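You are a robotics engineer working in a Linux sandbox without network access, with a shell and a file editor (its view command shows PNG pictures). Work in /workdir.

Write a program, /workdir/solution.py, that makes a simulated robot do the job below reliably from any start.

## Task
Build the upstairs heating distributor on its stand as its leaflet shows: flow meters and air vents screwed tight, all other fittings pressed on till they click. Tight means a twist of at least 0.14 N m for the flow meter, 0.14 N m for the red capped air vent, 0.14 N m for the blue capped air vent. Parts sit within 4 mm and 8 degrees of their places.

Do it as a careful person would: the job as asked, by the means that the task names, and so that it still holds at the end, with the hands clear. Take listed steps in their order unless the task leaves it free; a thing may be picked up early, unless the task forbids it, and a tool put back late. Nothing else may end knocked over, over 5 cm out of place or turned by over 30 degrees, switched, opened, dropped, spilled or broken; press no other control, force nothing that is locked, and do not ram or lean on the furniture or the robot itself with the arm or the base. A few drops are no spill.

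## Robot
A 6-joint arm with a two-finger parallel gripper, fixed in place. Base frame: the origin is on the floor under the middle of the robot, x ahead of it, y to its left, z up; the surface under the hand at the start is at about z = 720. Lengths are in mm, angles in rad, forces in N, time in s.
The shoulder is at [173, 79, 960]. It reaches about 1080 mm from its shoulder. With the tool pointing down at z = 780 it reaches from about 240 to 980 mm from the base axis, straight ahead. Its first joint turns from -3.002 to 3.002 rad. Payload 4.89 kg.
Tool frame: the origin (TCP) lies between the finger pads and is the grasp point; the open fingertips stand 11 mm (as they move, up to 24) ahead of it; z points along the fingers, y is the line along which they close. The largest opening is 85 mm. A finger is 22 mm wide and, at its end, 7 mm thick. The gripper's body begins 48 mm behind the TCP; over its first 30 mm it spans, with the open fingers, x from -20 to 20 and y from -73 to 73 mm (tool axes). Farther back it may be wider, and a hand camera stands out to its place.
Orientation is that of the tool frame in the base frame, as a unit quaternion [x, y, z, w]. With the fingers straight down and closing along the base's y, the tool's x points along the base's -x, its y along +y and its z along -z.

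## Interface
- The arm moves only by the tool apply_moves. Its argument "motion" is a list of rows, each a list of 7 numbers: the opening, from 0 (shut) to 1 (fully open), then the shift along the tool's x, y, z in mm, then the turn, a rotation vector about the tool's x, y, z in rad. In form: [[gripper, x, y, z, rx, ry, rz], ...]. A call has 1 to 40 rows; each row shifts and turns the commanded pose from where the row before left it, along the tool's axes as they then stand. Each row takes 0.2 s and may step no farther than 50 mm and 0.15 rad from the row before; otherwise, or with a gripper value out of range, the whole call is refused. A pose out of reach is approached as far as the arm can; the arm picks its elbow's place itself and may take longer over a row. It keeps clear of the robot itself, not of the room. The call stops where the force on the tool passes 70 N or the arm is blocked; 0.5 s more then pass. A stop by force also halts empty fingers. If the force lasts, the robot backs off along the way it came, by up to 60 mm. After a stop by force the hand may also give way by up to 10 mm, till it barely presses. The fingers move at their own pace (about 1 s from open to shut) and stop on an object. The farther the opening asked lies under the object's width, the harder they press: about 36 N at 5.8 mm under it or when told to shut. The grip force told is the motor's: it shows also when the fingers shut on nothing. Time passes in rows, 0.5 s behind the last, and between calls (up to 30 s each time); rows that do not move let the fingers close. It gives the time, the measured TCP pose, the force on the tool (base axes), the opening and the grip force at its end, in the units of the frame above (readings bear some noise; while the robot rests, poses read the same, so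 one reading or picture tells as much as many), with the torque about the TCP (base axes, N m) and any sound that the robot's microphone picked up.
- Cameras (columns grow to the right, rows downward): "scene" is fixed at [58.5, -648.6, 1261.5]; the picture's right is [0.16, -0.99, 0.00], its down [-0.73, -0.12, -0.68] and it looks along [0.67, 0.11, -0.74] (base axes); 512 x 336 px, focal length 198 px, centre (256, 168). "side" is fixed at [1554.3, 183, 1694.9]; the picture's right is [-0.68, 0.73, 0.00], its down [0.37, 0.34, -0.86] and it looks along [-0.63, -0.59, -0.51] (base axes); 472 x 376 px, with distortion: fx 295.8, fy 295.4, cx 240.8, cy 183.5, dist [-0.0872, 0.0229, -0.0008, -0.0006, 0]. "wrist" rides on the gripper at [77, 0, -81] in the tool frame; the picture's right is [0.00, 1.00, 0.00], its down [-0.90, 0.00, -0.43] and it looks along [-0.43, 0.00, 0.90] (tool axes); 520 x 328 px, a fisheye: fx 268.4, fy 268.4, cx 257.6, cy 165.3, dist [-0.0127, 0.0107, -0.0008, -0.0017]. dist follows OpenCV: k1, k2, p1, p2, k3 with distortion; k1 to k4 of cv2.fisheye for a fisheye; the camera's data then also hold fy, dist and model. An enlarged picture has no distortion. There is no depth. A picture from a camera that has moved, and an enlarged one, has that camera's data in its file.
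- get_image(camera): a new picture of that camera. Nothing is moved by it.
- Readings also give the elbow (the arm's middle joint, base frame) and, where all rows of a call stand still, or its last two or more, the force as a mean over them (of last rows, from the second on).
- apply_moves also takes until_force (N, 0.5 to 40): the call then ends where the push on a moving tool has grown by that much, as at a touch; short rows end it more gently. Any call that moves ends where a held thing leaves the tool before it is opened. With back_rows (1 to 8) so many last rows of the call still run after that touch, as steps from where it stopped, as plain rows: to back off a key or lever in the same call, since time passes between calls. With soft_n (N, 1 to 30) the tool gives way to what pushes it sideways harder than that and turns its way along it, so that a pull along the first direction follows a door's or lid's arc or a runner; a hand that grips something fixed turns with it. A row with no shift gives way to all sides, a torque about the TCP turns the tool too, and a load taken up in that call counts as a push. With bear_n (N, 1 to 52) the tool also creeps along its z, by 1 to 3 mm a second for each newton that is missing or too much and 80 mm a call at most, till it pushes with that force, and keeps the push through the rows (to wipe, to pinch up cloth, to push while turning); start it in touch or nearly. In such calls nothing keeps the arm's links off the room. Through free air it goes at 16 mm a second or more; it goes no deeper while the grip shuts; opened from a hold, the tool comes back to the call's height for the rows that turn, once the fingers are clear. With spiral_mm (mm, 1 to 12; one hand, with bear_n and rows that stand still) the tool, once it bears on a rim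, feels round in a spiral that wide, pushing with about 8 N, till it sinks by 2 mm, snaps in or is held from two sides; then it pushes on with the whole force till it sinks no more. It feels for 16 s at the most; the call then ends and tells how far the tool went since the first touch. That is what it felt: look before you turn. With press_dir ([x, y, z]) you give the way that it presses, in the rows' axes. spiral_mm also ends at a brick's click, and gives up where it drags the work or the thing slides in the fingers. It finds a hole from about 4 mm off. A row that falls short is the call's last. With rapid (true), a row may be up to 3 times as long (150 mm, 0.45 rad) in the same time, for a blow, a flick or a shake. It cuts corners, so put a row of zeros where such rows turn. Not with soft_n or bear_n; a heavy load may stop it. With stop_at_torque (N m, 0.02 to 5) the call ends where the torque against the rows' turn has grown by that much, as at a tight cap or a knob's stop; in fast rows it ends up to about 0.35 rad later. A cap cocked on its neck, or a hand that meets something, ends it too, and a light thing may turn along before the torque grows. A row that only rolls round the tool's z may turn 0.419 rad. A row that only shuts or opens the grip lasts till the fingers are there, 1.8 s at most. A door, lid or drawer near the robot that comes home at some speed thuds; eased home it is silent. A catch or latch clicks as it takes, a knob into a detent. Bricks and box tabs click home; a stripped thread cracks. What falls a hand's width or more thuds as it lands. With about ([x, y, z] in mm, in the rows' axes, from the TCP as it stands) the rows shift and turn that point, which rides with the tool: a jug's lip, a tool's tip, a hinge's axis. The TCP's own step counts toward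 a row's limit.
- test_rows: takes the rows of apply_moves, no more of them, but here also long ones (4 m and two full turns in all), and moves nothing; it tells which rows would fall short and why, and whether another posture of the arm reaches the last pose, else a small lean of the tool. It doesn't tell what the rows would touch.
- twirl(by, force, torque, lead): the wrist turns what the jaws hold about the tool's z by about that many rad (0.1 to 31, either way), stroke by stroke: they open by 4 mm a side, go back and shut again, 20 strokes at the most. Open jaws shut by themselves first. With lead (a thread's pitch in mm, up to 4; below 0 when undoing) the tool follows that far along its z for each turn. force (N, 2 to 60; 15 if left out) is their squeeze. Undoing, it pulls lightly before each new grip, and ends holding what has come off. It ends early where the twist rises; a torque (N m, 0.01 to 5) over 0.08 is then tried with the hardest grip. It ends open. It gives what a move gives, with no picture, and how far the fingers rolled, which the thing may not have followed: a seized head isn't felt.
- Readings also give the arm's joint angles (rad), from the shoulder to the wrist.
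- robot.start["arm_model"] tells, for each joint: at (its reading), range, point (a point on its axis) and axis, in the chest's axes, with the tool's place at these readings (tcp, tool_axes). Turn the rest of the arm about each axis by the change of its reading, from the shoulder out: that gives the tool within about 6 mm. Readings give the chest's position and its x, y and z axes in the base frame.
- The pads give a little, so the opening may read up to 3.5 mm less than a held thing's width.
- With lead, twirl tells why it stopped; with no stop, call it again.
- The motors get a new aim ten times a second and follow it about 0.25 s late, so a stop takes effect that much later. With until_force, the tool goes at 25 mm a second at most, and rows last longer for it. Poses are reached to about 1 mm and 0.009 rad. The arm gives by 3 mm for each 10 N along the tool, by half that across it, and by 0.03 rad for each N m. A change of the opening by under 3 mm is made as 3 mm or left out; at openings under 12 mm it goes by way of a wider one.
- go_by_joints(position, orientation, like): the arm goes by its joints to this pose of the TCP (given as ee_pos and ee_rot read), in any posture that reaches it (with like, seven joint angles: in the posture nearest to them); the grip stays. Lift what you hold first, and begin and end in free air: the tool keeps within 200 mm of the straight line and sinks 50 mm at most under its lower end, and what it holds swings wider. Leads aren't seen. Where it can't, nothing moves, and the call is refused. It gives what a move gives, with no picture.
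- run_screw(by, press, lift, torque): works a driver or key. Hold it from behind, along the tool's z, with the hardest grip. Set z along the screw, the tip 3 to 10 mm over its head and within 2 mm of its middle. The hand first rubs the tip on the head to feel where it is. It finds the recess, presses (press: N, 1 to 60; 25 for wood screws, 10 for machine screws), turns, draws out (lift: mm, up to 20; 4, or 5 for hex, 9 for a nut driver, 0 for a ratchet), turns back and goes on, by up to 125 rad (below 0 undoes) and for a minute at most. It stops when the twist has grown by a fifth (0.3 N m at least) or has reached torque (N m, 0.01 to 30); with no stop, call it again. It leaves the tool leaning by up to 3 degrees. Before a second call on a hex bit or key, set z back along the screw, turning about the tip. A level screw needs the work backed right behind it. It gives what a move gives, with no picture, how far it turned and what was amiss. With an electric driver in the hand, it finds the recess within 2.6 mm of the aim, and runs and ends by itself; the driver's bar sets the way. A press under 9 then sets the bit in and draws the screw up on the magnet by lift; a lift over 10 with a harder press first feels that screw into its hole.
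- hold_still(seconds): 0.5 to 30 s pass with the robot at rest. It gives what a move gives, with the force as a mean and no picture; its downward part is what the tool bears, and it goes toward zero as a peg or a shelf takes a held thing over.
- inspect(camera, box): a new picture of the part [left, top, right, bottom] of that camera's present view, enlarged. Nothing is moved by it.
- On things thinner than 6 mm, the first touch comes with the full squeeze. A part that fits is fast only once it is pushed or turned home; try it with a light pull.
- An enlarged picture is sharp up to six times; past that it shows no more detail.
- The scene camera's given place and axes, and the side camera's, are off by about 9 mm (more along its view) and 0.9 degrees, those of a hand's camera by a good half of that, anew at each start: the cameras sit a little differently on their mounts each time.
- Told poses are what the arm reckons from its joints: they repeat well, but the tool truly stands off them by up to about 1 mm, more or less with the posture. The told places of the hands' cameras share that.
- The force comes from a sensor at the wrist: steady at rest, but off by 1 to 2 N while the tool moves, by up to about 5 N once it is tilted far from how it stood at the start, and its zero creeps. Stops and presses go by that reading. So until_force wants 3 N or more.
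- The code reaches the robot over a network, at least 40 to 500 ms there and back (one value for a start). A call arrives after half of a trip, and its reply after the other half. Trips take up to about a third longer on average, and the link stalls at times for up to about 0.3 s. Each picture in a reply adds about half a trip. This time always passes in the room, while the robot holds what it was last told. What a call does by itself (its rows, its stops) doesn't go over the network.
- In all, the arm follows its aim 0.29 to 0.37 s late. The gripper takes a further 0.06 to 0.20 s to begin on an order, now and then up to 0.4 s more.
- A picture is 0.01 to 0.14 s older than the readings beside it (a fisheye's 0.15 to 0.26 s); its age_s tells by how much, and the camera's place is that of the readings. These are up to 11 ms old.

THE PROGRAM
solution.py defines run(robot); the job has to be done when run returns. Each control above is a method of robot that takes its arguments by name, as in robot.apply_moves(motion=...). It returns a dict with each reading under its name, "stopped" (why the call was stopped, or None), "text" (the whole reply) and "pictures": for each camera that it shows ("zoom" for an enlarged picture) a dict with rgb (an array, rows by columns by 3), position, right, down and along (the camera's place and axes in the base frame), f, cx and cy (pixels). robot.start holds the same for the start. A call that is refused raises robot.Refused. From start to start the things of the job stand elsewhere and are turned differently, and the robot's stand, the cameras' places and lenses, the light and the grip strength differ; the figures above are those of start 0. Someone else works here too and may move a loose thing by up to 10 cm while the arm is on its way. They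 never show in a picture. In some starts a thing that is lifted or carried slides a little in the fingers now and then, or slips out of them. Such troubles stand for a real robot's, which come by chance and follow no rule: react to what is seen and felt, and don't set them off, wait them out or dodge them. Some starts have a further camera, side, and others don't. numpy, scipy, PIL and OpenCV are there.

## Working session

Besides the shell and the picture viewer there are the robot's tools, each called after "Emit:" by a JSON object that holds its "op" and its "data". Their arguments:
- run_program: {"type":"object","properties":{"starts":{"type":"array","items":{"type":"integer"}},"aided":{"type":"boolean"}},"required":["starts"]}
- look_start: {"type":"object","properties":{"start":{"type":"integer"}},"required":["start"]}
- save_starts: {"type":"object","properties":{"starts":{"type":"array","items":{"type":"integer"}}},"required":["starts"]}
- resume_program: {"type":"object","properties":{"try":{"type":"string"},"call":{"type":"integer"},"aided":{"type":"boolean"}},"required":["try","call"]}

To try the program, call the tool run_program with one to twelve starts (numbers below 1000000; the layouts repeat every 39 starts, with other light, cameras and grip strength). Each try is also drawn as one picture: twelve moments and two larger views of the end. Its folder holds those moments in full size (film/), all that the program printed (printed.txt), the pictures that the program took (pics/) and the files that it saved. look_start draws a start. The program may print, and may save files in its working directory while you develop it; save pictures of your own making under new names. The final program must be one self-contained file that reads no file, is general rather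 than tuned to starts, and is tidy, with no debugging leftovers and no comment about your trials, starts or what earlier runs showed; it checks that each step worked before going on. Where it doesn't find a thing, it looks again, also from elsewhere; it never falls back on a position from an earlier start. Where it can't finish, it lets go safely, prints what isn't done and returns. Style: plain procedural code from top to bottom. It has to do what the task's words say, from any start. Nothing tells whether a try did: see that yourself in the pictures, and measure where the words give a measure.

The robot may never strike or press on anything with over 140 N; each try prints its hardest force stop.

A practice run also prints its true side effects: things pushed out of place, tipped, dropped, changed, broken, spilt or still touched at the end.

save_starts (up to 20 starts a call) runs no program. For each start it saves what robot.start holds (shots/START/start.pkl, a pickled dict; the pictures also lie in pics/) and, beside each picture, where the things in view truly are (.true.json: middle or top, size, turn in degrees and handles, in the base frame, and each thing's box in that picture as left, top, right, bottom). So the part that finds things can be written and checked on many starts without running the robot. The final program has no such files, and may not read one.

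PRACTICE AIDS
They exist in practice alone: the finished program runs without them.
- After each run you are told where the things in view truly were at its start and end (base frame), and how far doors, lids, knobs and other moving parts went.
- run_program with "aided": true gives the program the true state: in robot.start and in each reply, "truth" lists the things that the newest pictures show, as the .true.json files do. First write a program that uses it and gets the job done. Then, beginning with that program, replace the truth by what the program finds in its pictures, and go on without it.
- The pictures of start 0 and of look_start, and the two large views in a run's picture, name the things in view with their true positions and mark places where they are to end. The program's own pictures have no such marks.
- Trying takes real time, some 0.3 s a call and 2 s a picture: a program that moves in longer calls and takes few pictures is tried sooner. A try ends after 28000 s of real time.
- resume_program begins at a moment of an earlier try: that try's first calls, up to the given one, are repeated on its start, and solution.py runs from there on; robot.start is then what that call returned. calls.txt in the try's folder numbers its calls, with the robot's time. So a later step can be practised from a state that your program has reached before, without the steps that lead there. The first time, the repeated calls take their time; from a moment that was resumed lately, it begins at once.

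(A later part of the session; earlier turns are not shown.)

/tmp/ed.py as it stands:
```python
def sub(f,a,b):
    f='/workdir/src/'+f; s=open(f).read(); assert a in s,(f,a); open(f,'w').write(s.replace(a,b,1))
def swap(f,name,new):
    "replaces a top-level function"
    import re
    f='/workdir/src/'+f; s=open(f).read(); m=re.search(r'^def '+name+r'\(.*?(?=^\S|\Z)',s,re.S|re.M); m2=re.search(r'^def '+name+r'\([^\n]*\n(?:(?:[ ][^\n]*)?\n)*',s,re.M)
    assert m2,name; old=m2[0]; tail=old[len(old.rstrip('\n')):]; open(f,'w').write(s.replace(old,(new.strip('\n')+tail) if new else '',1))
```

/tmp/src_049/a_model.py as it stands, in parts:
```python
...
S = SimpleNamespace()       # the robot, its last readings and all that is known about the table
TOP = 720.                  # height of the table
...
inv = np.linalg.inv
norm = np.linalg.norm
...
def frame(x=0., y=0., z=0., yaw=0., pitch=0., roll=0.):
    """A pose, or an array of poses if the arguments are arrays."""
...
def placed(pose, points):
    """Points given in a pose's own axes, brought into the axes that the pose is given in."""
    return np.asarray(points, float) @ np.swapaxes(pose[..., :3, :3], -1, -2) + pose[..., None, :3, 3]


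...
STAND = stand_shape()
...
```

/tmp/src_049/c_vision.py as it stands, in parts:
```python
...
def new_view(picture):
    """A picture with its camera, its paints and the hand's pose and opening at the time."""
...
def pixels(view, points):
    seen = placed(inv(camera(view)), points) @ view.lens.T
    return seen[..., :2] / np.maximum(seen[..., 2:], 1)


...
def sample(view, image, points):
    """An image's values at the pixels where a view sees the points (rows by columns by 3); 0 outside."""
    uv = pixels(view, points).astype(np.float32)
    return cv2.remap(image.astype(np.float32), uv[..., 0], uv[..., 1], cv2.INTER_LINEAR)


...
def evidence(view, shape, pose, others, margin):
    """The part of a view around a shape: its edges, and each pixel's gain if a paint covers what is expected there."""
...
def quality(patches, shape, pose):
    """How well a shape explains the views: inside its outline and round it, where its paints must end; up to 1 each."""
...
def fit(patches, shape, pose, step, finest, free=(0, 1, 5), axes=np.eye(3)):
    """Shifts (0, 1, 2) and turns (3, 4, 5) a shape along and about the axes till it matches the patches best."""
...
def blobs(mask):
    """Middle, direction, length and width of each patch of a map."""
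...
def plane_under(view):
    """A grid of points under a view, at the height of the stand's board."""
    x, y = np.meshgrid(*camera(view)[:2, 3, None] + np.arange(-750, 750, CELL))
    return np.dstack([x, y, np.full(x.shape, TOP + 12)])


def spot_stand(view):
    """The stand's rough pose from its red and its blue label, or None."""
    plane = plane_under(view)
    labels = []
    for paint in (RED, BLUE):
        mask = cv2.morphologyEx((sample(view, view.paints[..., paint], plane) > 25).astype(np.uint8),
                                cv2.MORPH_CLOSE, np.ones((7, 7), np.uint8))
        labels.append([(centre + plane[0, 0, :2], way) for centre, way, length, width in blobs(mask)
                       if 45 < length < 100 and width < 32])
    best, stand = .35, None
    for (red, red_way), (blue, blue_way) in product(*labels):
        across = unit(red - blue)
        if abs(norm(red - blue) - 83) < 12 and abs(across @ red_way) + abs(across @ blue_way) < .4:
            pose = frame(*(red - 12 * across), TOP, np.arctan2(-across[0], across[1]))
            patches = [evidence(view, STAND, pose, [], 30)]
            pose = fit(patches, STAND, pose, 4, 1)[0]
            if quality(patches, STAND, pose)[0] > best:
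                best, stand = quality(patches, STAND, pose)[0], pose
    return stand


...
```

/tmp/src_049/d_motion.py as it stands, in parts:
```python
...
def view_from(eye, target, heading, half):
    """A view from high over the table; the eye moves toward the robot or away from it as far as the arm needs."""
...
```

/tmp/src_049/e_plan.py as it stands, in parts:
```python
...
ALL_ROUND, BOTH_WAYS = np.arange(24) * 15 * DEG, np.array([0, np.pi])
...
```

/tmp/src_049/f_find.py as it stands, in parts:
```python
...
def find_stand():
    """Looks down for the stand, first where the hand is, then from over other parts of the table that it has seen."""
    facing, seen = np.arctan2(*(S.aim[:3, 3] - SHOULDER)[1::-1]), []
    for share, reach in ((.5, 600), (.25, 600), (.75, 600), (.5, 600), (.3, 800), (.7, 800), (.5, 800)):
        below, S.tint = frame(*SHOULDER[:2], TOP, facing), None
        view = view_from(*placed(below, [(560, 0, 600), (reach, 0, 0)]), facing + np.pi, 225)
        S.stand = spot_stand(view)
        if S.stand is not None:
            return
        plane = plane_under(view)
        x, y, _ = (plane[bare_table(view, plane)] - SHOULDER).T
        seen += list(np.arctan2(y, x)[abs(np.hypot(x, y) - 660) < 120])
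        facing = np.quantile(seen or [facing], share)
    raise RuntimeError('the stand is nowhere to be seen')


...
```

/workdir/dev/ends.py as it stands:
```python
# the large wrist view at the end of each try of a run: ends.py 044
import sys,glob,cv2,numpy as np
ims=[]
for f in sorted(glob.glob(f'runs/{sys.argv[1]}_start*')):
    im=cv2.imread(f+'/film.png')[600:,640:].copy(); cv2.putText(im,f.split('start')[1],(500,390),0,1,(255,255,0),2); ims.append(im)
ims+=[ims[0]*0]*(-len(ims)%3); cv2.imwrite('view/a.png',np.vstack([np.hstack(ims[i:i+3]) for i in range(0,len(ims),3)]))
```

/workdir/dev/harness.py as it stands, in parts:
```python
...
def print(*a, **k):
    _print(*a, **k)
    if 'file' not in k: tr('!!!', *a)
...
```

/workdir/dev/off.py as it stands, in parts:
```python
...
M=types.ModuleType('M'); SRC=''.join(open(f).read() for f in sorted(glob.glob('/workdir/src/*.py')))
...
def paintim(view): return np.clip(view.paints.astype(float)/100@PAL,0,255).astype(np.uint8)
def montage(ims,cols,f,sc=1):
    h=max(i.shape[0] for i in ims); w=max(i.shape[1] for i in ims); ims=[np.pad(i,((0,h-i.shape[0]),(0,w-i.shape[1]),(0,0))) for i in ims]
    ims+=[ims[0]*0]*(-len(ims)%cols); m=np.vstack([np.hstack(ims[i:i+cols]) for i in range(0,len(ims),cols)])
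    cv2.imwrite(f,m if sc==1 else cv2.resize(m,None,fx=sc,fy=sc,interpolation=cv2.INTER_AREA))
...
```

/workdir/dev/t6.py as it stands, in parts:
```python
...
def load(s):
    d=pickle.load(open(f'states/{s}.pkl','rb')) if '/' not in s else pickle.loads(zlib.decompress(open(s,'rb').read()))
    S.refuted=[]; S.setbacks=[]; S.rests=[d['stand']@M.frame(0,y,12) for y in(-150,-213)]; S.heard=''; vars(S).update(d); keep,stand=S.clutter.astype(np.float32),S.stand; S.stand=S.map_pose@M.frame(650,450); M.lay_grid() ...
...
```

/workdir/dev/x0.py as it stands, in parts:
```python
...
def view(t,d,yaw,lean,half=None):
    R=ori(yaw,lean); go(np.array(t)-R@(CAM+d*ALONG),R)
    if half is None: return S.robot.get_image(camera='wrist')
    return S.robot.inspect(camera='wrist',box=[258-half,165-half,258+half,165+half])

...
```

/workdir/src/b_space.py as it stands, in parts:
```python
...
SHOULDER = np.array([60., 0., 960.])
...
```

View /workdir/runs/049_start11730/film.png

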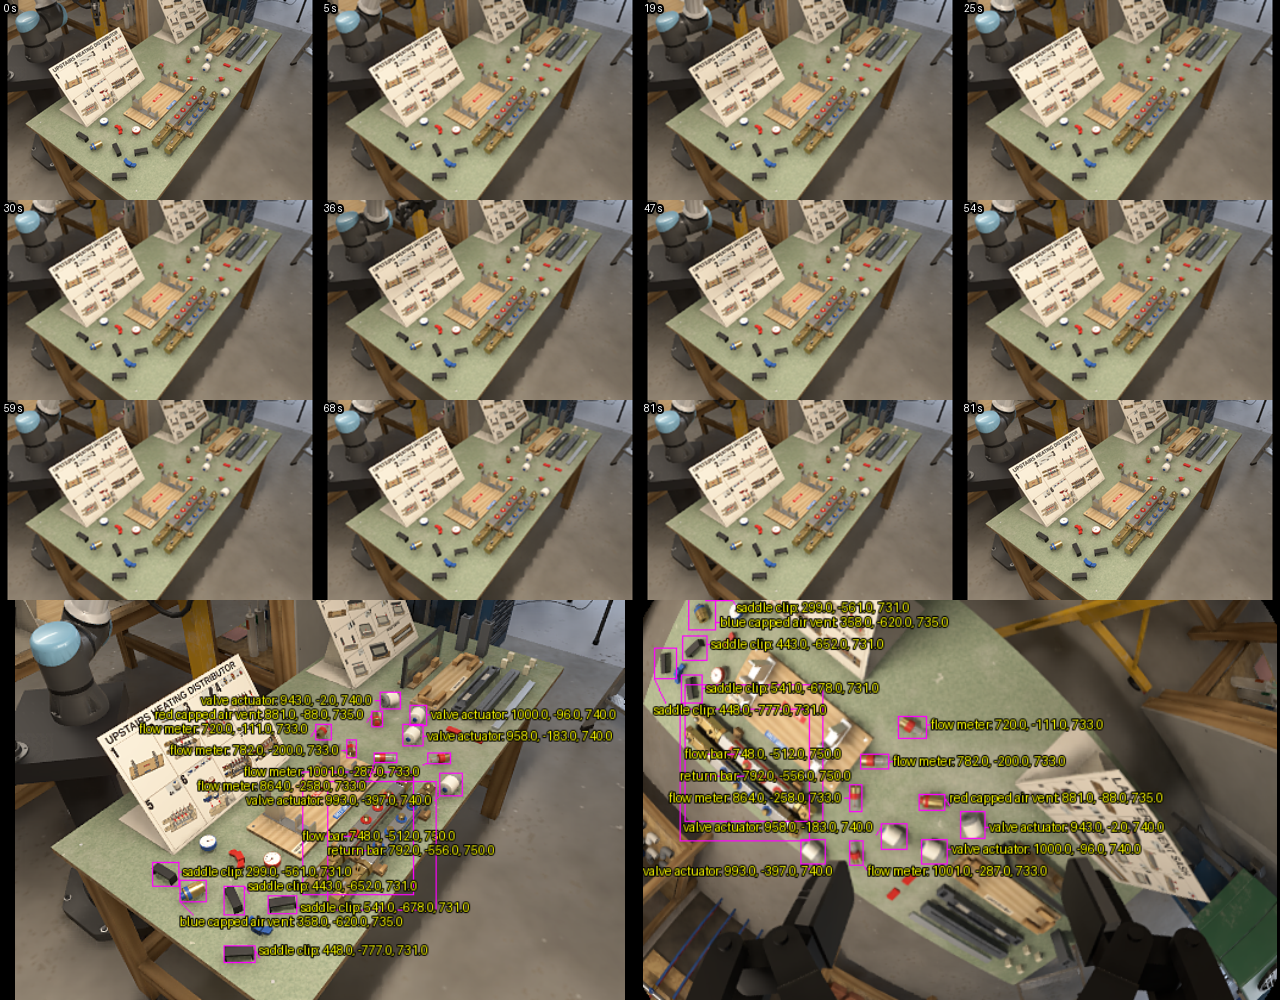

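```bash
cd /workdir && sed -n 20,40p dev/off.py; cat runs/049_start11730/pics/003_zoom.json; echo; cat > dev/t54.py <<'E'
import sys,json,os; sys.path.insert(0,'dev')
from off import *
def pic(f):
    d=json.load(open(f[:-4]+'.json')); d['rgb']=cv2.imread(f)[...,::-1]; return d
def view_of(f,keep=False):
    d=pic(f); told=np.eye(4); told[:3,:3]=Rot.from_matrix(np.c_[d['right'],d['down'],d['along']]).as_matrix(); told[:3,3]=d['position']
    S.tool=told@np.linalg.inv(M.LENS); S.width=85; S.mount_fix=np.eye(4)
    if not keep: S.tint=None
    return M.new_view(d)
if __name__=='__main__':
    ims=[]
    for f in sorted(glob.glob(sys.argv[1]+'/pics/*_zoom.png'))[:int(sys.argv[2])]:
        v=view_of(f); st=M.spot_stand(v); print(f[-12:],np.round(S.tint,2),None if st is None else st[:3,3]); ims+=[v.rgb[...,::-1],paintim(v)]
    montage(ims,4,'view/a.png',.5)
E
python dev/t54.py runs/049_start11730 6
```

```text
def views_of(folder):
    "all logged pictures of a run as views, with call number, caller, truth and state"
    out=[]
    for n,who,p,png,truth,st in pickle.load(open(folder+'/log.pkl','rb')):
        S.tool,S.width,S.tint,S.mount_fix=st['tool'],st['width'],st['tint'],st['fix']
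        v=M.new_view(dict(p,rgb=cv2.imdecode(png,1))); v.n,v.who,v.truth,v.st=n,who,truth,st; out.append(v)
    return out
{"position": [574.6, -221.2, 1320.8], "right": [0.3929, 0.9195, 0.0047], "down": [0.9174, -0.3924, 0.0664], "along": [0.0629, -0.0217, -0.9978], "f": 187.2, "cx": 258.9, "cy": 262.0, "age_s": 0.221}
003_zoom.png [0.25 0.17 5.3 ] None
006_zoom.png [0.25 0.17 5.3 ] None
008_zoom.png [0.25 0.17 5.32] None
011_zoom.png [0.25 0.17 5.32] None
013_zoom.png [0.25 0.17 5.37] None
016_zoom.png [0.25 0.17 5.29] None
```

View /workdir/view/a.png

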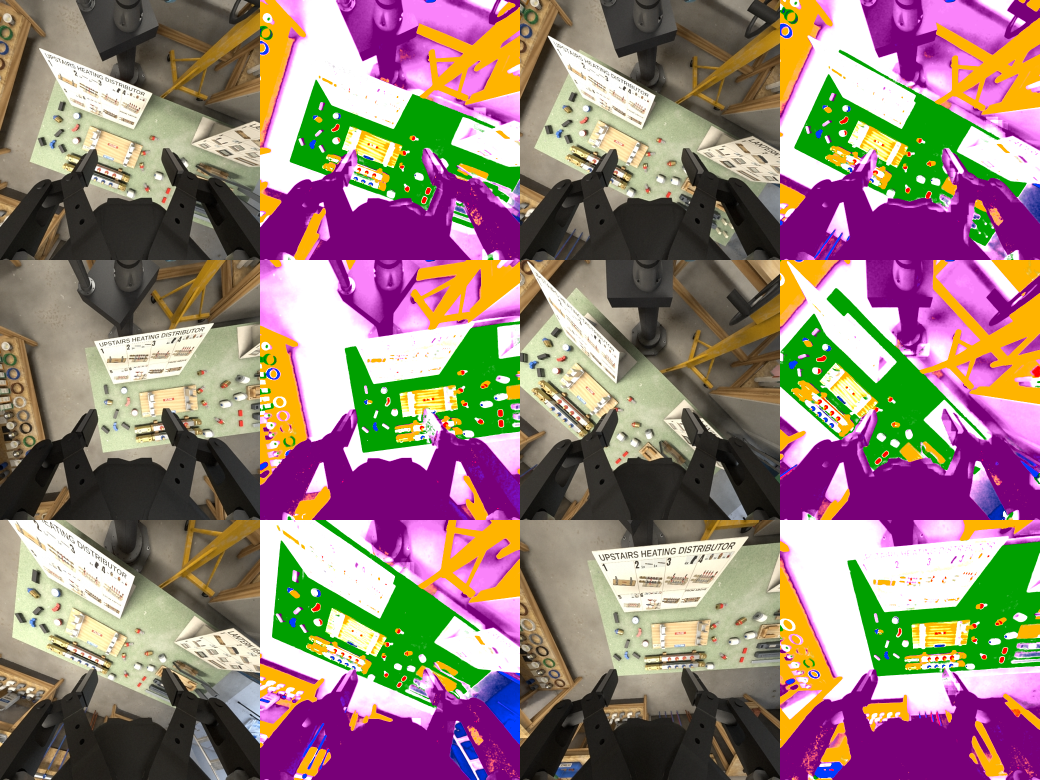

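```bash
cd /workdir && cat > dev/t55.py <<'E'
import sys; sys.path.insert(0,'dev')
from t54 import *
ims=[]
st=M.frame(664,-380,720,np.pi/4)
for f in sorted(glob.glob('runs/049_start11730/pics/*_zoom.png'))[:7]:
    v=view_of(f); c=M.pixels(v,st[None,:3,3])[0].astype(int); w=np.s_[c[1]-50:c[1]+50,c[0]-75:c[0]+75]
    plane=M.plane_under(v); out=[]
    for paint in (M.RED,M.BLUE):
        mask=cv2.morphologyEx((M.sample(v,v.paints[...,paint],plane)>25).astype(np.uint8),cv2.MORPH_CLOSE,np.ones((7,7),np.uint8))
        out.append([(M.placed(np.linalg.inv(st),[np.r_[ce+plane[0,0,:2],720]])[0,:2].round(),round(l),round(wd)) for ce,way,l,wd in M.blobs(mask) if np.linalg.norm(ce+plane[0,0,:2]-st[:2,3])<110])
    patches=[M.evidence(v,M.STAND,st,[],30)]; p=M.fit(patches,M.STAND,st,4,1)[0]
    print(f[-12:],v.lens[0,0],out,M.quality(patches,M.STAND,p))
    ims+=[cv2.resize(i[w],None,fx=3,fy=3,interpolation=cv2.INTER_NEAREST) for i in (v.rgb[...,::-1],paintim(v))]
montage(ims,4,'view/a.png',.8)
E
python dev/t55.py
```

```text
003_zoom.png 187.2 [[(array([-11.,  13.]), 37, 12), (array([31., 13.]), 15, 13)], [(array([  5., -71.]), 66, 18)]] (np.float64(0.7929455992923485), np.float64(0.9538501291989664))
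006_zoom.png 187.2 [[(array([-12.,  13.]), 33, 13), (array([32., 13.]), 15, 14)], []] (np.float64(0.7800117426021607), np.float64(0.9386956521739129))
008_zoom.png 187.2 [[(array([-12.,  15.]), 44, 13), (array([26., 16.]), 20, 16)], [(array([ 26., -72.]), 25, 16)]] (np.float64(0.7877346683354193), np.float64(0.9443440233236151))
011_zoom.png 187.2 [[(array([-19.,  12.]), 15, 11), (array([35., 13.]), 15, 14)], [(array([  9., -71.]), 66, 17)]] (np.float64(0.7597954711468224), np.float64(0.972937062937063))
013_zoom.png 187.2 [[(array([-24.,   9.]), 11, 10), (array([31.,  9.]), 12, 11)], [(array([  4., -76.]), 64, 15)]] (np.float64(0.6527158687016517), np.float64(0.9185106382978724))
016_zoom.png 187.2 [[(array([-14.,  13.]), 44, 15), (array([24., 14.]), 21, 15)], [(array([ -0., -71.]), 66, 18)]] (np.float64(0.7767103825136613), np.float64(0.9616621983914209))
018_zoom.png 187.2 [[(array([-12.,   9.]), 35, 14), (array([31.,  9.]), 18, 15)], [(array([  6., -75.]), 68, 18)]] (np.float64(0.8140514218932605), np.float64(0.9443445692883895))
```

View /workdir/view/a.png

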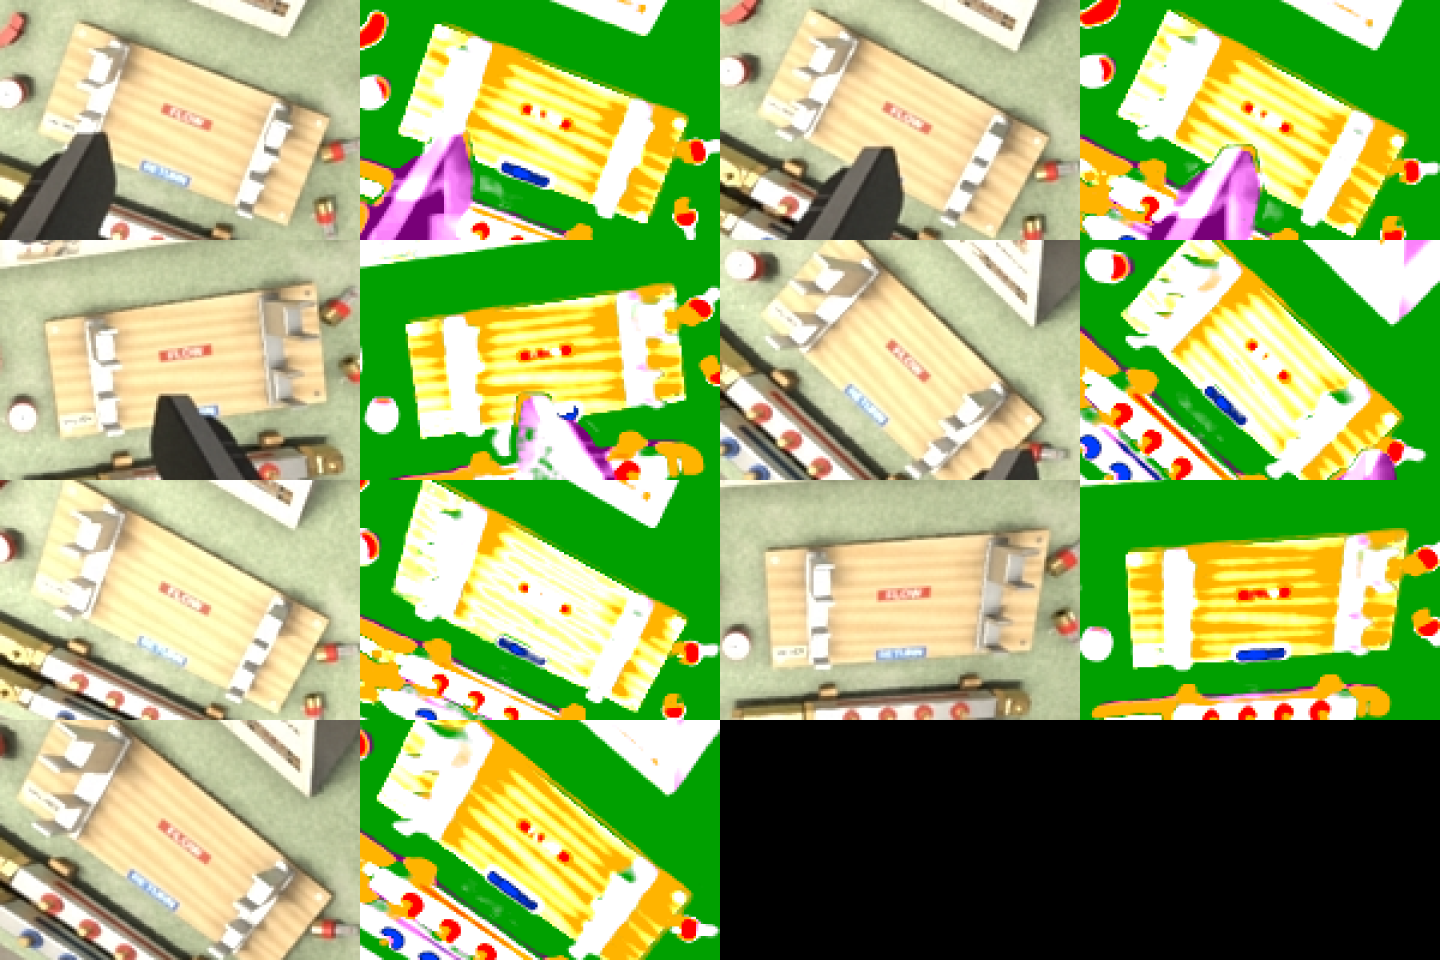

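```bash
cd /workdir && cat dev/ed.py && python - <<'E'
import sys; sys.path.insert(0,'dev')
from ed import *
swap('c_vision.py','spot_stand','''def spot_stand(view):
    """The stand's rough pose, or None. It is tried both ways round at each streak that may be one of its labels."""
    plane, fits = plane_under(view), []
    for corners, paint in STAND[1:3]:
        mask = (sample(view, view.paints[..., paint], plane) > 25).astype(np.uint8)
        streaks = blobs(cv2.morphologyEx(mask, cv2.MORPH_CLOSE, np.ones((11, 11), np.uint8)))
        for (centre, way, length, width), half in product(streaks, BOTH_WAYS):
            if 45 < length < 100 and width < 32:
                label = frame(*centre + plane[0, 0, :2], TOP, np.arctan2(*way[::-1]) + half)
                pose = label @ frame(y=-corners[:, 1].mean())
                patches = [evidence(view, STAND, pose, [], 30)]
                pose, value = fit(patches, STAND, pose, 4, 1)
                inside, around = quality(patches, STAND, pose)
                if inside > .5 and around > .7:
                    fits.append((value, len(fits), pose))
    return max(fits)[2] if fits else None
''')
E
cat > dev/t56.py <<'E'
# spot_stand on the survey pictures of runs, against the run's most usual result
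import sys; sys.path.insert(0,'dev')
from t54 import *
cv2.setNumThreads(1)
for run in sys.argv[1:]:
    fs=sorted(glob.glob(run+'/pics/*_zoom.png'))[:14]; res=[]
    for f in fs:
        try: v=view_of(f)
        except Exception as e: continue
        p=M.spot_stand(v)
        if p is None: res.append(None)
        else: res.append((p,M.quality([M.evidence(v,M.STAND,p,[],30)],M.STAND,p)))
    ps=[r[0] for r in res if r]
    if not ps: print(run,'NONE',len(res)); continue
    ref=min(ps,key=lambda p:sum(min(np.linalg.norm((p-q)[:2,3])+100*np.linalg.norm((p-q)[:2,0]),50) for q in ps))
    out=[]
    for r in res:
        if not r: out.append('-'); continue
        d=np.linalg.inv(ref)@r[0]; e,a=np.linalg.norm(d[:2,3]),np.degrees(np.arctan2(d[1,0],d[0,0]))
        out.append(f'{r[1][0]:.2f}'[1:] if e<25 and abs(a)<4 else f'BAD({e:.0f},{a:.0f},{r[1][0]:.2f},{r[1][1]:.2f})')
    print(run[5:],ref[:2,3].round(),round(np.degrees(np.arctan2(ref[1,0],ref[0,0]))),' '.join(out),flush=True)
E
(OMP_NUM_THREADS=1 timeout 280 python dev/t56.py runs/049_* runs/044_* > /tmp/a.txt 2>&1 &); OMP_NUM_THREADS=1 timeout 280 python dev/t56.py runs/048_* runs/040_* runs/036_* > /tmp/b.txt 2>&1; cat /tmp/a.txt /tmp/b.txt
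```

```text
def sub(f,a,b):
    f='/workdir/src/'+f; s=open(f).read(); assert a in s,(f,a); open(f,'w').write(s.replace(a,b,1))
def swap(f,name,new):
    "replaces a top-level function"
    import re
    f='/workdir/src/'+f; s=open(f).read(); m=re.search(r'^def '+name+r'\(.*?(?=^\S|\Z)',s,re.S|re.M); m2=re.search(r'^def '+name+r'\([^\n]*\n(?:(?:[ ][^\n]*)?\n)*',s,re.M)
    assert m2,name; old=m2[0]; tail=old[len(old.rstrip('\n')):]; open(f,'w').write(s.replace(old,(new.strip('\n')+tail) if new else '',1))
049_start11726 [ 589. -314.] 44 .80 - .73 .88 .91 .88 .91 - - - .78 .88 .86 .63
049_start11727 [ 558. -347.] 45 .79 - .88 .86 .88 .87 .91 - - .88 .84 .86 .85 -
049_start11728 [ 521. -383.] 46 .78 .92 .89 .85 .87 .84 .87 - - .81 - .85 .89 -
049_start11729 [ 594. -451.] 45 .81 .88 .86 .82 .84 .82 .87 - - .82 .81 .84 .82 -
049_start11730 [ 669. -376.] 46 .79 - - .78 .65 .78 .82 .78 - - .79 .76 .78 .78
049_start11731 [ 598. -384.] 45 .82 - .73 .85 .92 .88 .90 - - - .80 .89 .89 .79
049_start11732 [ 520. -382.] 46 .73 .90 .85 .80 .84 .81 .87 - - .81 .76 .85 .85 -
049_start11733 [760. -49.] -90 .85 .64 .91 .91 .91 .87 .88 - - - .85 .89 .91 .91
049_start11734 [ 631. -347.] 45 .86 .90 .88 .91 .91 .83 .84 - - - .87 .90 .89 BAD(5,179,0.65,0.57)
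049_start11735 [ 662. -319.] 45 .83 .91 .88 .88 .91 .83 .79 - - - .78 .86 .86 -
049_start11736 [690. 197.] 90 .81 - .84 .86 .88 .81 .85 - - .52 .83 .88 .78 .80
049_start11737 [ 667. -310.] 46 .83 - .90 .90 .90 .85 .90 BAD(688,-0,0.35,0.97) - - .86 .88 .86 -
044_start3900 [ 581. -511.] -135 .81 .55 .86 .90 .89 .84 .86 - - BAD(26,0,0.81,0.76) BAD(26,0,0.84,0.84) BAD(26,-0,0.88,0.86) .89 BAD(25,0,0.90,0.86)
044_start3901 [ 590. -380.] 45 .78 .89 .89 .90 .90 .85 .89 - - .87 .84 .88 .88 -
044_start3902 [ 594. -385.] 45 .81 - .92 .89 .88 .87 .90 - - .88 .84 .88 .87 -
044_start3903 [ 558. -419.] 44 BAD(777,3,0.40,0.64) .86 .84 .79 .79 .80 .83 - - .78 .75 .82 .75 .77
044_start3904 [ 659. -249.] -90 .78 - .88 .86 .87 .85 .86 - - - .84 .86 .85 .70
044_start3907 [ 596. -312.] 45 .71 .88 .82 .79 .81 .77 .86 - - .74 .70 .83 .80 -
044_start3908 [ 558. -348.] 45 .83 - .91 .91 .92 .88 .87 - - .92 .87 .89 .88 -
044_start3909 [ 558. -418.] 45 .79 - .90 .88 .89 .85 .90 - - .89 .83 .86 .85 -
044_start3910 [ 592. -313.] 45 .84 .89 .89 .87 .88 .87 .92 - - .86 .83 .87 .86 -
044_start3914 [ 625. -279.] 45 .84 .91 .91 .91 .91 .87 .86 - - - .83 .90 .91 -
044_start3920 [ 671. -386.] 45 .82 - .88 .90 .89 .85 .87 - - - .84 .87 .88 BAD(15,-180,0.69,0.95)
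044_start3925 [ 559. -352.] 45 - .84 .81 .80 .81 .79 .85 - - - .73 .79 .76 -
048_start7811 [ 558. -272.] 45 .79 .90 .90 .91 .92 .85 .84 - - .91 .86 .88 .88 -
048_start7812 [ 626. -273.] 45 .83 .89 .88 .90 .91 .82 .82 - - - .86 .89 .88 -
048_start7813 [ 660. -304.] 45 .83 - .89 .90 .91 .87 .78 - - - BAD(18,180,0.72,0.73) .89 .87 BAD(16,-180,0.73,0.74)
048_start7815 [ 555. -341.] 45 .73 - .87 .81 .83 .80 .87 - - .77 .72 .75 .85 -
048_start7816 [ 620. -280.] 44 .78 .87 .71 .73 .82 .81 .87 - - - - .79 .84 -
048_start7817 [ 625. -415.] 44 .80 .88 .86 .83 .86 .82 .89 - - - .80 .85 .84 .80
048_start7818 [708. -97.] -91 .87 - .88 .91 .92 .88 .84 - - .86 .84 .91 .92 -
048_start7819 [ 598. -456.] 45 .83 .85 .83 .86 .90 .90 .91 - - - .84 .88 .88 -
048_start7821 [ 663. -237.] 44 .78 - .89 .88 .88 .84 .91 - - - .84 .87 .88 -
048_start7822 [ 625. -419.] 45 .84 .90 .88 .89 .90 .83 .84 - - - .83 .87 .87 -
048_start7823 [ 661. -312.] 45 .81 .76 .90 .89 .90 .87 .92 - - - .84 .87 .87 -
048_start7824 [ 596. -317.] 45 .82 - .90 .91 .91 .88 .90 - - .91 .87 .89 .88 .87
040_start395 [ 662. -237.] 45 .76 - .89 .89 .88 .83 .90 - - - .83 .83 .84 -
040_start396 [ 563. -418.] 45 .74 .89 .87 .83 .85 .83 .86 - - .84 .80 .84 .84 -
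040_start417 [ 560. -346.] 45 .75 - .88 .84 .90 .82 .91 - - .85 .79 .83 .88 -
040_start418 [ 523. -383.] 45 .80 .90 .90 .87 .88 .89 .93 - - .90 .86 .89 .87 -
040_start421 [ 590. -381.] 45 .85 .91 .91 .92 .93 .88 .90 - - .93 .89 .91 .89 BAD(25,-7,0.57,0.57)
040_start422 [ 521. -381.] 45 .83 - .89 .89 .92 .90 .94 - - BAD(779,0,0.61,0.87) - .90 .89 -
040_start423 [760. -50.] -90 .77 .63 .87 .82 .82 .75 .79 - - - .77 .83 .82 .80
040_start424 [ 629. -350.] 45 .84 .87 .87 .90 .91 .86 .88 - - - .85 .89 .88 BAD(3,179,0.71,0.70)
040_start425 [ 667. -316.] 45 .72 - .86 .82 .83 .78 .81 - - - .83 .83 .81 -
040_start426 [690. 200.] 90 .81 - .84 .88 .90 .87 .90 - - .53 .82 .88 .86 -
040_start427 [ 665. -307.] 45 BAD(26,0,0.67,0.98) - .84 .79 .77 .69 .75 - - - .80 .77 .66 .70
040_start428 [ 524. -383.] 45 .80 - .90 .88 .89 .86 .91 - - .88 .83 .86 .85 .86
036_start134 [ 629. -416.] 45 .86 .85 - .86 .89 .92 .89 .93 - - - BAD(6,-180,0.71,0.70) .91 .89
036_start135 [712. -98.] -90 .71 .87 .81 .74 .79 .75 .80 - - .70 .71 .80 .82 .77
036_start136 [ 592. -452.] 45 .83 - .87 .89 .91 .86 .84 - - - - .89 .87 -
036_start137 [ 657. -381.] 45 .68 - .81 .80 .80 .70 .77 - - - .76 .77 .71 .69
036_start138 [ 658. -246.] 45 .81 .90 .85 .83 .89 .87 .80 - - - - .86 .87 -
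036_start139 [ 634. -424.] 45 .82 - .69 .83 .90 .87 .88 - - - .76 .87 .86 -
036_start141 [ 588. -309.] 45 .79 .91 .90 .88 .90 .88 .90 - - .88 .83 .87 .86 -
036_start142 [ 557. -344.] 45 .81 - .83 .88 .92 .89 .92 - - .80 .82 .92 .88 -
036_start143 [ 595. -313.] 45 .75 .87 .86 .81 .83 .79 .85 - - .83 .80 .84 .78 .74
036_start90 [ 633. -273.] 46 .75 - .85 .83 .83 .76 .80 - - - .82 .85 .78 -
036_start93 [ 555. -352.] 45 .81 - .86 .88 .91 .86 .89 - - .87 .86 .89 .84 .84
036_start94 [ 621. -286.] 45 BAD(29,0,0.71,0.91) .83 .72 .78 .84 .74 .76 - - - - BAD(27,0,0.79,0.90) BAD(28,0,0.80,0.93) -
```

```bash
cd /workdir && python dev/ends.py 049
```

```text
(no output)
```

View /workdir/view/a.png

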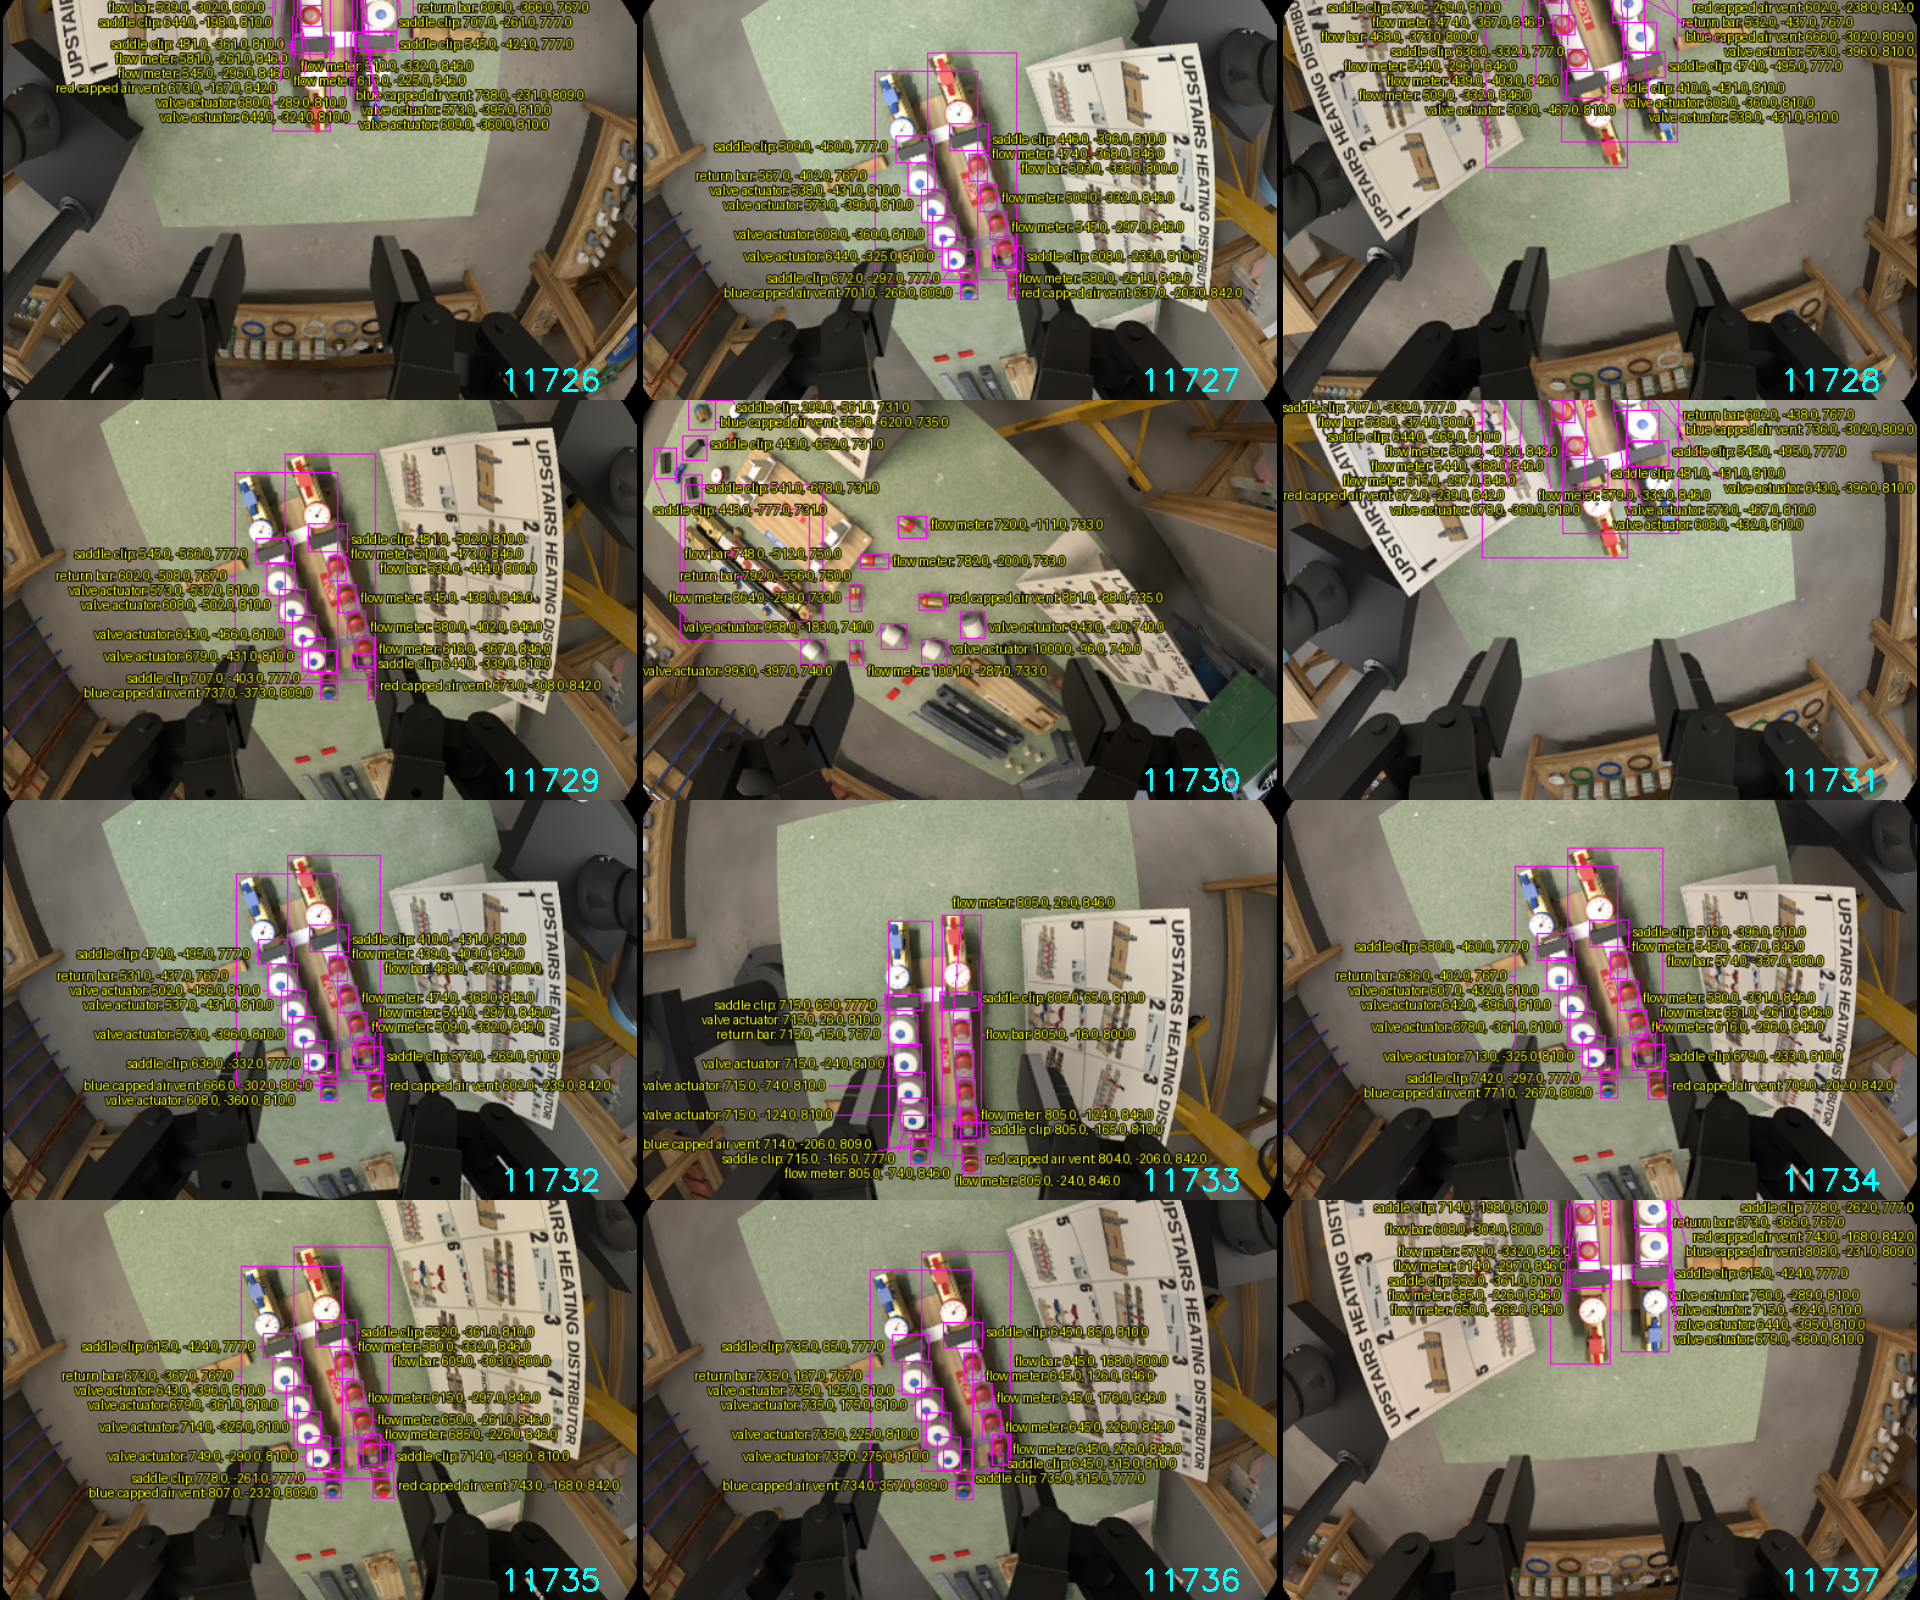

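```bash
cd /workdir && python - <<'E'
import sys; sys.path.insert(0,'dev')
from ed import *
swap('c_vision.py','spot_stand','''def spot_stand(view):
    """The stand's rough pose, or None. One of its labels has to show whole; glare may leave little of the other."""
    plane, labels, fits = plane_under(view), [], []
    for corners, paint in STAND[1:3]:
        mask = (sample(view, view.paints[..., paint], plane) > 25).astype(np.uint8)
        streaks = blobs(cv2.morphologyEx(mask, cv2.MORPH_CLOSE, np.ones((7, 7), np.uint8)))
        labels.append([(centre + plane[0, 0, :2], *rest, corners[:, 1].mean()) for centre, *rest in streaks])
    for first, second in (labels, labels[::-1]):
        for (centre, way, length, width, aside), half in product(first, BOTH_WAYS):
            pose = frame(*centre, TOP, np.arctan2(*way[::-1]) + half) @ frame(y=-aside)
            offsets = [placed(inv(pose), [(*place, TOP)])[0, :2] - (0, y) for place, *_, y in second]
            if 45 < length < 100 and width < 32 and any((abs(offset) < (40, 14)).all() for offset in offsets):
                patches = [evidence(view, STAND, pose, [], 30)]
                pose, value = fit(patches, STAND, pose, 4, 1)
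                if quality(patches, STAND, pose)[0] > .45:
                    fits.append((value, len(fits), pose))
    return max(fits)[2] if fits else None
''')
sub('f_find.py','''    """Looks down for the stand, first where the hand is, then from over other parts of the table that it has seen."""
    facing, seen = np.arctan2(*(S.aim[:3, 3] - SHOULDER)[1::-1]), []
    for share, reach in ((.5, 600), (.25, 600), (.75, 600), (.5, 600), (.3, 800), (.7, 800), (.5, 800)):
        below, S.tint = frame(*SHOULDER[:2], TOP, facing), None
        view = view_from(*placed(below, [(560, 0, 600), (reach, 0, 0)]), facing + np.pi, 225)
''','''    """Looks down for the stand, first where the hand is, then from over other parts of the table that it has seen."""
    facing, seen = np.arctan2(*(S.aim[:3, 3] - SHOULDER)[1::-1]), []
    height, half = (480, 170) if S.setbacks else (600, 225)
    for share, reach in ((.5, 600), (.25, 600), (.75, 600), (.5, 600), (.3, 800), (.7, 800), (.5, 800)):
        below, S.tint = frame(*SHOULDER[:2], TOP, facing), None
        view = view_from(*placed(below, [(560, 0, height), (reach, 0, 0)]), facing + np.pi, half)
''')
E
(OMP_NUM_THREADS=1 timeout 280 python dev/t56.py runs/049_* runs/044_* runs/031_* > /tmp/a.txt 2>&1 &); OMP_NUM_THREADS=1 timeout 280 python dev/t56.py runs/048_* runs/040_* runs/036_* > /tmp/b.txt 2>&1; sleep 5; cat /tmp/a.txt /tmp/b.txt
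```

```text
049_start11726 [ 596. -308.] 44 .80 - .73 .88 .91 .88 .91 - - - .78 .88 .86 -
049_start11727 [ 558. -347.] 45 .79 - .88 .86 .88 .87 .91 - - .88 .84 .86 .85 -
049_start11728 [ 521. -383.] 46 .78 .92 .89 .85 .87 .84 .87 - - .81 - .85 .89 -
049_start11729 [ 594. -451.] 45 .81 .88 .86 .82 .84 .82 .87 - - - .81 .84 .82 -
049_start11730 [ 669. -376.] 46 .79 - - .78 .65 .78 .82 .78 - - .79 .76 .78 .78
049_start11731 [ 593. -383.] 45 .82 - .73 .85 .92 .88 .90 - - - .80 .89 .89 -
049_start11732 [ 520. -382.] 46 .73 .90 .85 .80 .84 .81 .87 - - .81 .76 .85 .85 -
049_start11733 [760. -49.] -90 .86 .64 .91 .91 .91 .87 .88 - - - .85 .89 .91 .91
049_start11734 [ 631. -347.] 45 .86 .90 .88 .91 .91 .83 .84 - BAD(670,113,0.21,0.54) - .87 .90 .89 -
049_start11735 [ 662. -319.] 45 .83 .91 .88 .88 .91 .83 .79 - - - .78 .86 .86 -
049_start11736 [690. 205.] 90 .81 - .84 .86 .88 .81 .85 - - - .83 .88 .78 -
049_start11737 [ 667. -310.] 46 .83 - .90 .90 .90 .85 .90 - - - .86 .88 .86 -
044_start3900 [ 581. -511.] -135 .81 .55 .86 .90 .89 .84 .86 - - BAD(26,0,0.81,0.76) BAD(26,0,0.84,0.84) BAD(26,-0,0.88,0.86) .89 BAD(25,0,0.90,0.86)
044_start3901 [ 590. -380.] 45 .78 .89 .89 .90 .90 .85 .89 - - .87 .84 .88 .88 -
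044_start3902 [ 594. -385.] 45 .81 - .92 .89 .88 .87 .90 - - .88 .84 .88 .87 -
044_start3903 [ 558. -419.] 44 .76 .86 .84 .79 .79 .80 .83 - - .78 .75 .82 .75 .77
044_start3904 [ 659. -249.] -89 .78 - .88 .86 .87 .85 .86 - - - .84 .86 .85 -
044_start3907 [ 596. -312.] 45 .71 .88 .82 .79 .81 .77 .86 - - .74 .70 .83 .80 -
044_start3908 [ 558. -348.] 45 .83 - .91 .91 .92 .88 .87 - - .92 .87 .89 .88 -
044_start3909 [ 558. -418.] 45 .79 - .90 .88 .89 .85 .90 - - .89 .83 .86 .85 -
044_start3910 [ 592. -313.] 45 .84 .89 .89 .87 .88 .87 .92 - - .85 .83 .87 .86 -
044_start3914 [ 625. -279.] 45 .84 .91 .91 .91 .91 .87 .86 - - - .83 .90 .91 -
044_start3920 [ 671. -386.] 45 .82 - .88 .90 .89 .85 .87 - - - .84 .87 .88 -
044_start3925 [ 559. -352.] 46 .76 .84 .81 .80 .81 .79 .85 - - - .73 .79 .76 -
031_start79 [ 588. -386.] 45 .79 .83 .86 .86 .88 .83 .88 - - .86 .83 .85 .84 -
031_start82 [ 663. -247.] -90 .82 - .91 .91 .91 .88 .85 - - - .86 .89 .89 .67
031_start83 [ 660. -240.] 45 .79 .90 .88 .87 .89 .85 .79 - BAD(677,116,0.14,0.50) - .84 .86 .86 -
031_start84 [ 558. -418.] 45 .89 - .71 .84 .91 .89 .85 - - - .81 .90 .89 -
031_start86 [ 560. -348.] 45 .77 .85 .83 .82 .87 .82 .88 - - - .83 .87 .86 -
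031_start87 [ 558. -418.] 45 .75 .89 .86 .81 .84 .84 .89 - - .83 .80 .84 .83 -
031_start88 [ 594. -311.] 45 .79 - .85 .85 .87 .84 .89 - - .86 .83 .86 .85 -
031_start89 [ 556. -276.] 45 .84 .92 .90 .92 .92 .87 .90 - - .90 .87 .90 .90 -
031_start90 [ 632. -273.] 45 .75 - .86 .84 .83 .76 .80 - - - .81 .85 .78 -
031_start92 [ 631. -278.] 45 .70 .88 .81 .73 .72 .68 .88 - - - - .78 .78 -
031_start93 [ 558. -340.] 45 .81 - .86 .88 .91 .86 .89 - - - .85 .88 .84 -
031_start94 [ 621. -285.] 45 BAD(29,0,0.71,0.93) .85 .71 .77 .84 .74 .77 - - - - BAD(26,-0,0.79,0.91) BAD(28,0,0.80,0.92) -
048_start7811 [ 558. -272.] 45 .79 .90 .90 .91 .92 .85 .84 - - .91 .86 .88 .88 -
048_start7812 [ 626. -273.] 45 .83 .89 .88 .90 .91 .82 .82 - - - .86 .89 .88 -
048_start7813 [ 660. -304.] 45 .83 - .89 .90 .91 .87 .78 - BAD(666,113,0.19,0.53) - .86 .89 .87 -
048_start7815 [ 561. -350.] 45 .73 - .87 .81 .83 .80 .87 - - - .72 .75 .85 -
048_start7816 [ 620. -280.] 44 .78 .87 .71 .73 .82 .81 .87 - - - - .79 .84 -
048_start7817 [ 625. -415.] 44 .80 .88 .86 .83 .86 .82 .89 - - - .80 .85 .84 -
048_start7818 [708. -97.] -91 .87 - .88 .91 .92 .88 .84 - - - .84 .91 .92 .91
048_start7819 [ 598. -456.] 45 .83 .85 .83 .86 .90 .90 .91 - - - .84 .88 .88 -
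048_start7821 [ 663. -237.] 44 .78 - .89 .88 .88 .84 .91 - - - .84 .87 .88 -
048_start7822 [ 625. -419.] 45 .84 .90 .88 .89 .90 .83 .84 - - - .83 .87 .87 -
048_start7823 [ 661. -312.] 45 .81 .76 .90 .89 .90 .87 .92 - - - .84 .87 .87 -
048_start7824 [ 592. -305.] 45 .82 - .90 .91 .91 .88 .90 - - .91 .87 .89 .88 -
040_start395 [ 662. -237.] 45 .76 - .89 .89 .88 .83 .90 - - - .83 .83 .84 -
040_start396 [ 563. -418.] 45 .74 .89 .87 .83 .85 .83 .86 - - .84 .80 .84 .84 -
040_start417 [ 560. -346.] 45 .75 - .88 .84 .90 .82 .91 - - - .79 .83 .88 -
040_start418 [ 523. -383.] 45 .80 .90 .90 .87 .88 .89 .93 - - - .86 .89 .87 -
040_start421 [ 590. -383.] 46 .85 .91 .91 .92 .93 .88 .90 - - .93 .89 .91 .89 -
040_start422 [ 521. -381.] 45 .83 - .89 .89 .92 .90 .94 - - - .87 .90 .89 -
040_start423 [760. -50.] -90 .77 .63 .87 .82 .82 .75 .79 - - - .77 .83 .82 .80
040_start424 [ 629. -350.] 45 .84 .87 .87 .90 .91 .86 .88 - - - .85 .89 .88 -
040_start425 [ 667. -316.] 45 .72 - .86 .82 .83 .78 .81 - - - .83 .83 .81 -
040_start426 [690. 200.] 90 .81 - .84 .88 .90 .87 .90 - - - .82 .88 .86 -
040_start427 [ 665. -307.] 45 BAD(26,0,0.67,0.98) - .84 .79 .77 .69 .75 - - - .80 .77 .66 -
040_start428 [ 524. -383.] 45 .80 - .90 .88 .89 .86 .91 - - .88 .83 .86 .85 -
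036_start134 [ 629. -416.] 45 .86 .85 - .86 .89 .92 .89 .93 - BAD(667,113,0.22,0.54) - .87 .91 .89
036_start135 [712. -98.] -90 .71 .87 .81 .74 .79 .75 .80 - - .70 .71 .80 .82 .77
036_start136 [ 592. -452.] 45 .83 - .87 .89 .91 .86 .84 - - .89 .85 .89 .87 -
036_start137 [ 671. -380.] 45 .68 - .81 .80 .80 .70 .77 - - - .76 .77 .71 -
036_start138 [ 658. -246.] 45 .81 .90 .85 .83 .89 .87 .80 - - - - .86 .87 -
036_start139 [ 634. -424.] 45 .82 - .69 .83 .90 .87 .88 - - - .76 .87 .86 -
036_start141 [ 588. -309.] 45 .79 .91 .90 .88 .90 .88 .90 - - .88 .83 .87 .86 -
036_start142 [ 557. -344.] 45 .81 - .83 .88 .92 .89 .92 - - - .82 .92 .88 -
036_start143 [ 595. -313.] 45 .75 .87 .86 .81 .83 .79 .85 - - - .80 .84 .78 -
036_start90 [ 633. -273.] 46 .75 - .85 .83 .83 .76 .80 - - - .82 .85 .78 -
036_start93 [ 559. -340.] 45 .81 - .86 .88 .91 .86 .89 - - - .86 .89 .84 -
036_start94 [ 621. -286.] 45 BAD(29,0,0.71,0.91) .83 .72 .78 .84 .74 .76 - - - - BAD(27,0,0.79,0.90) BAD(28,0,0.80,0.93) -
```

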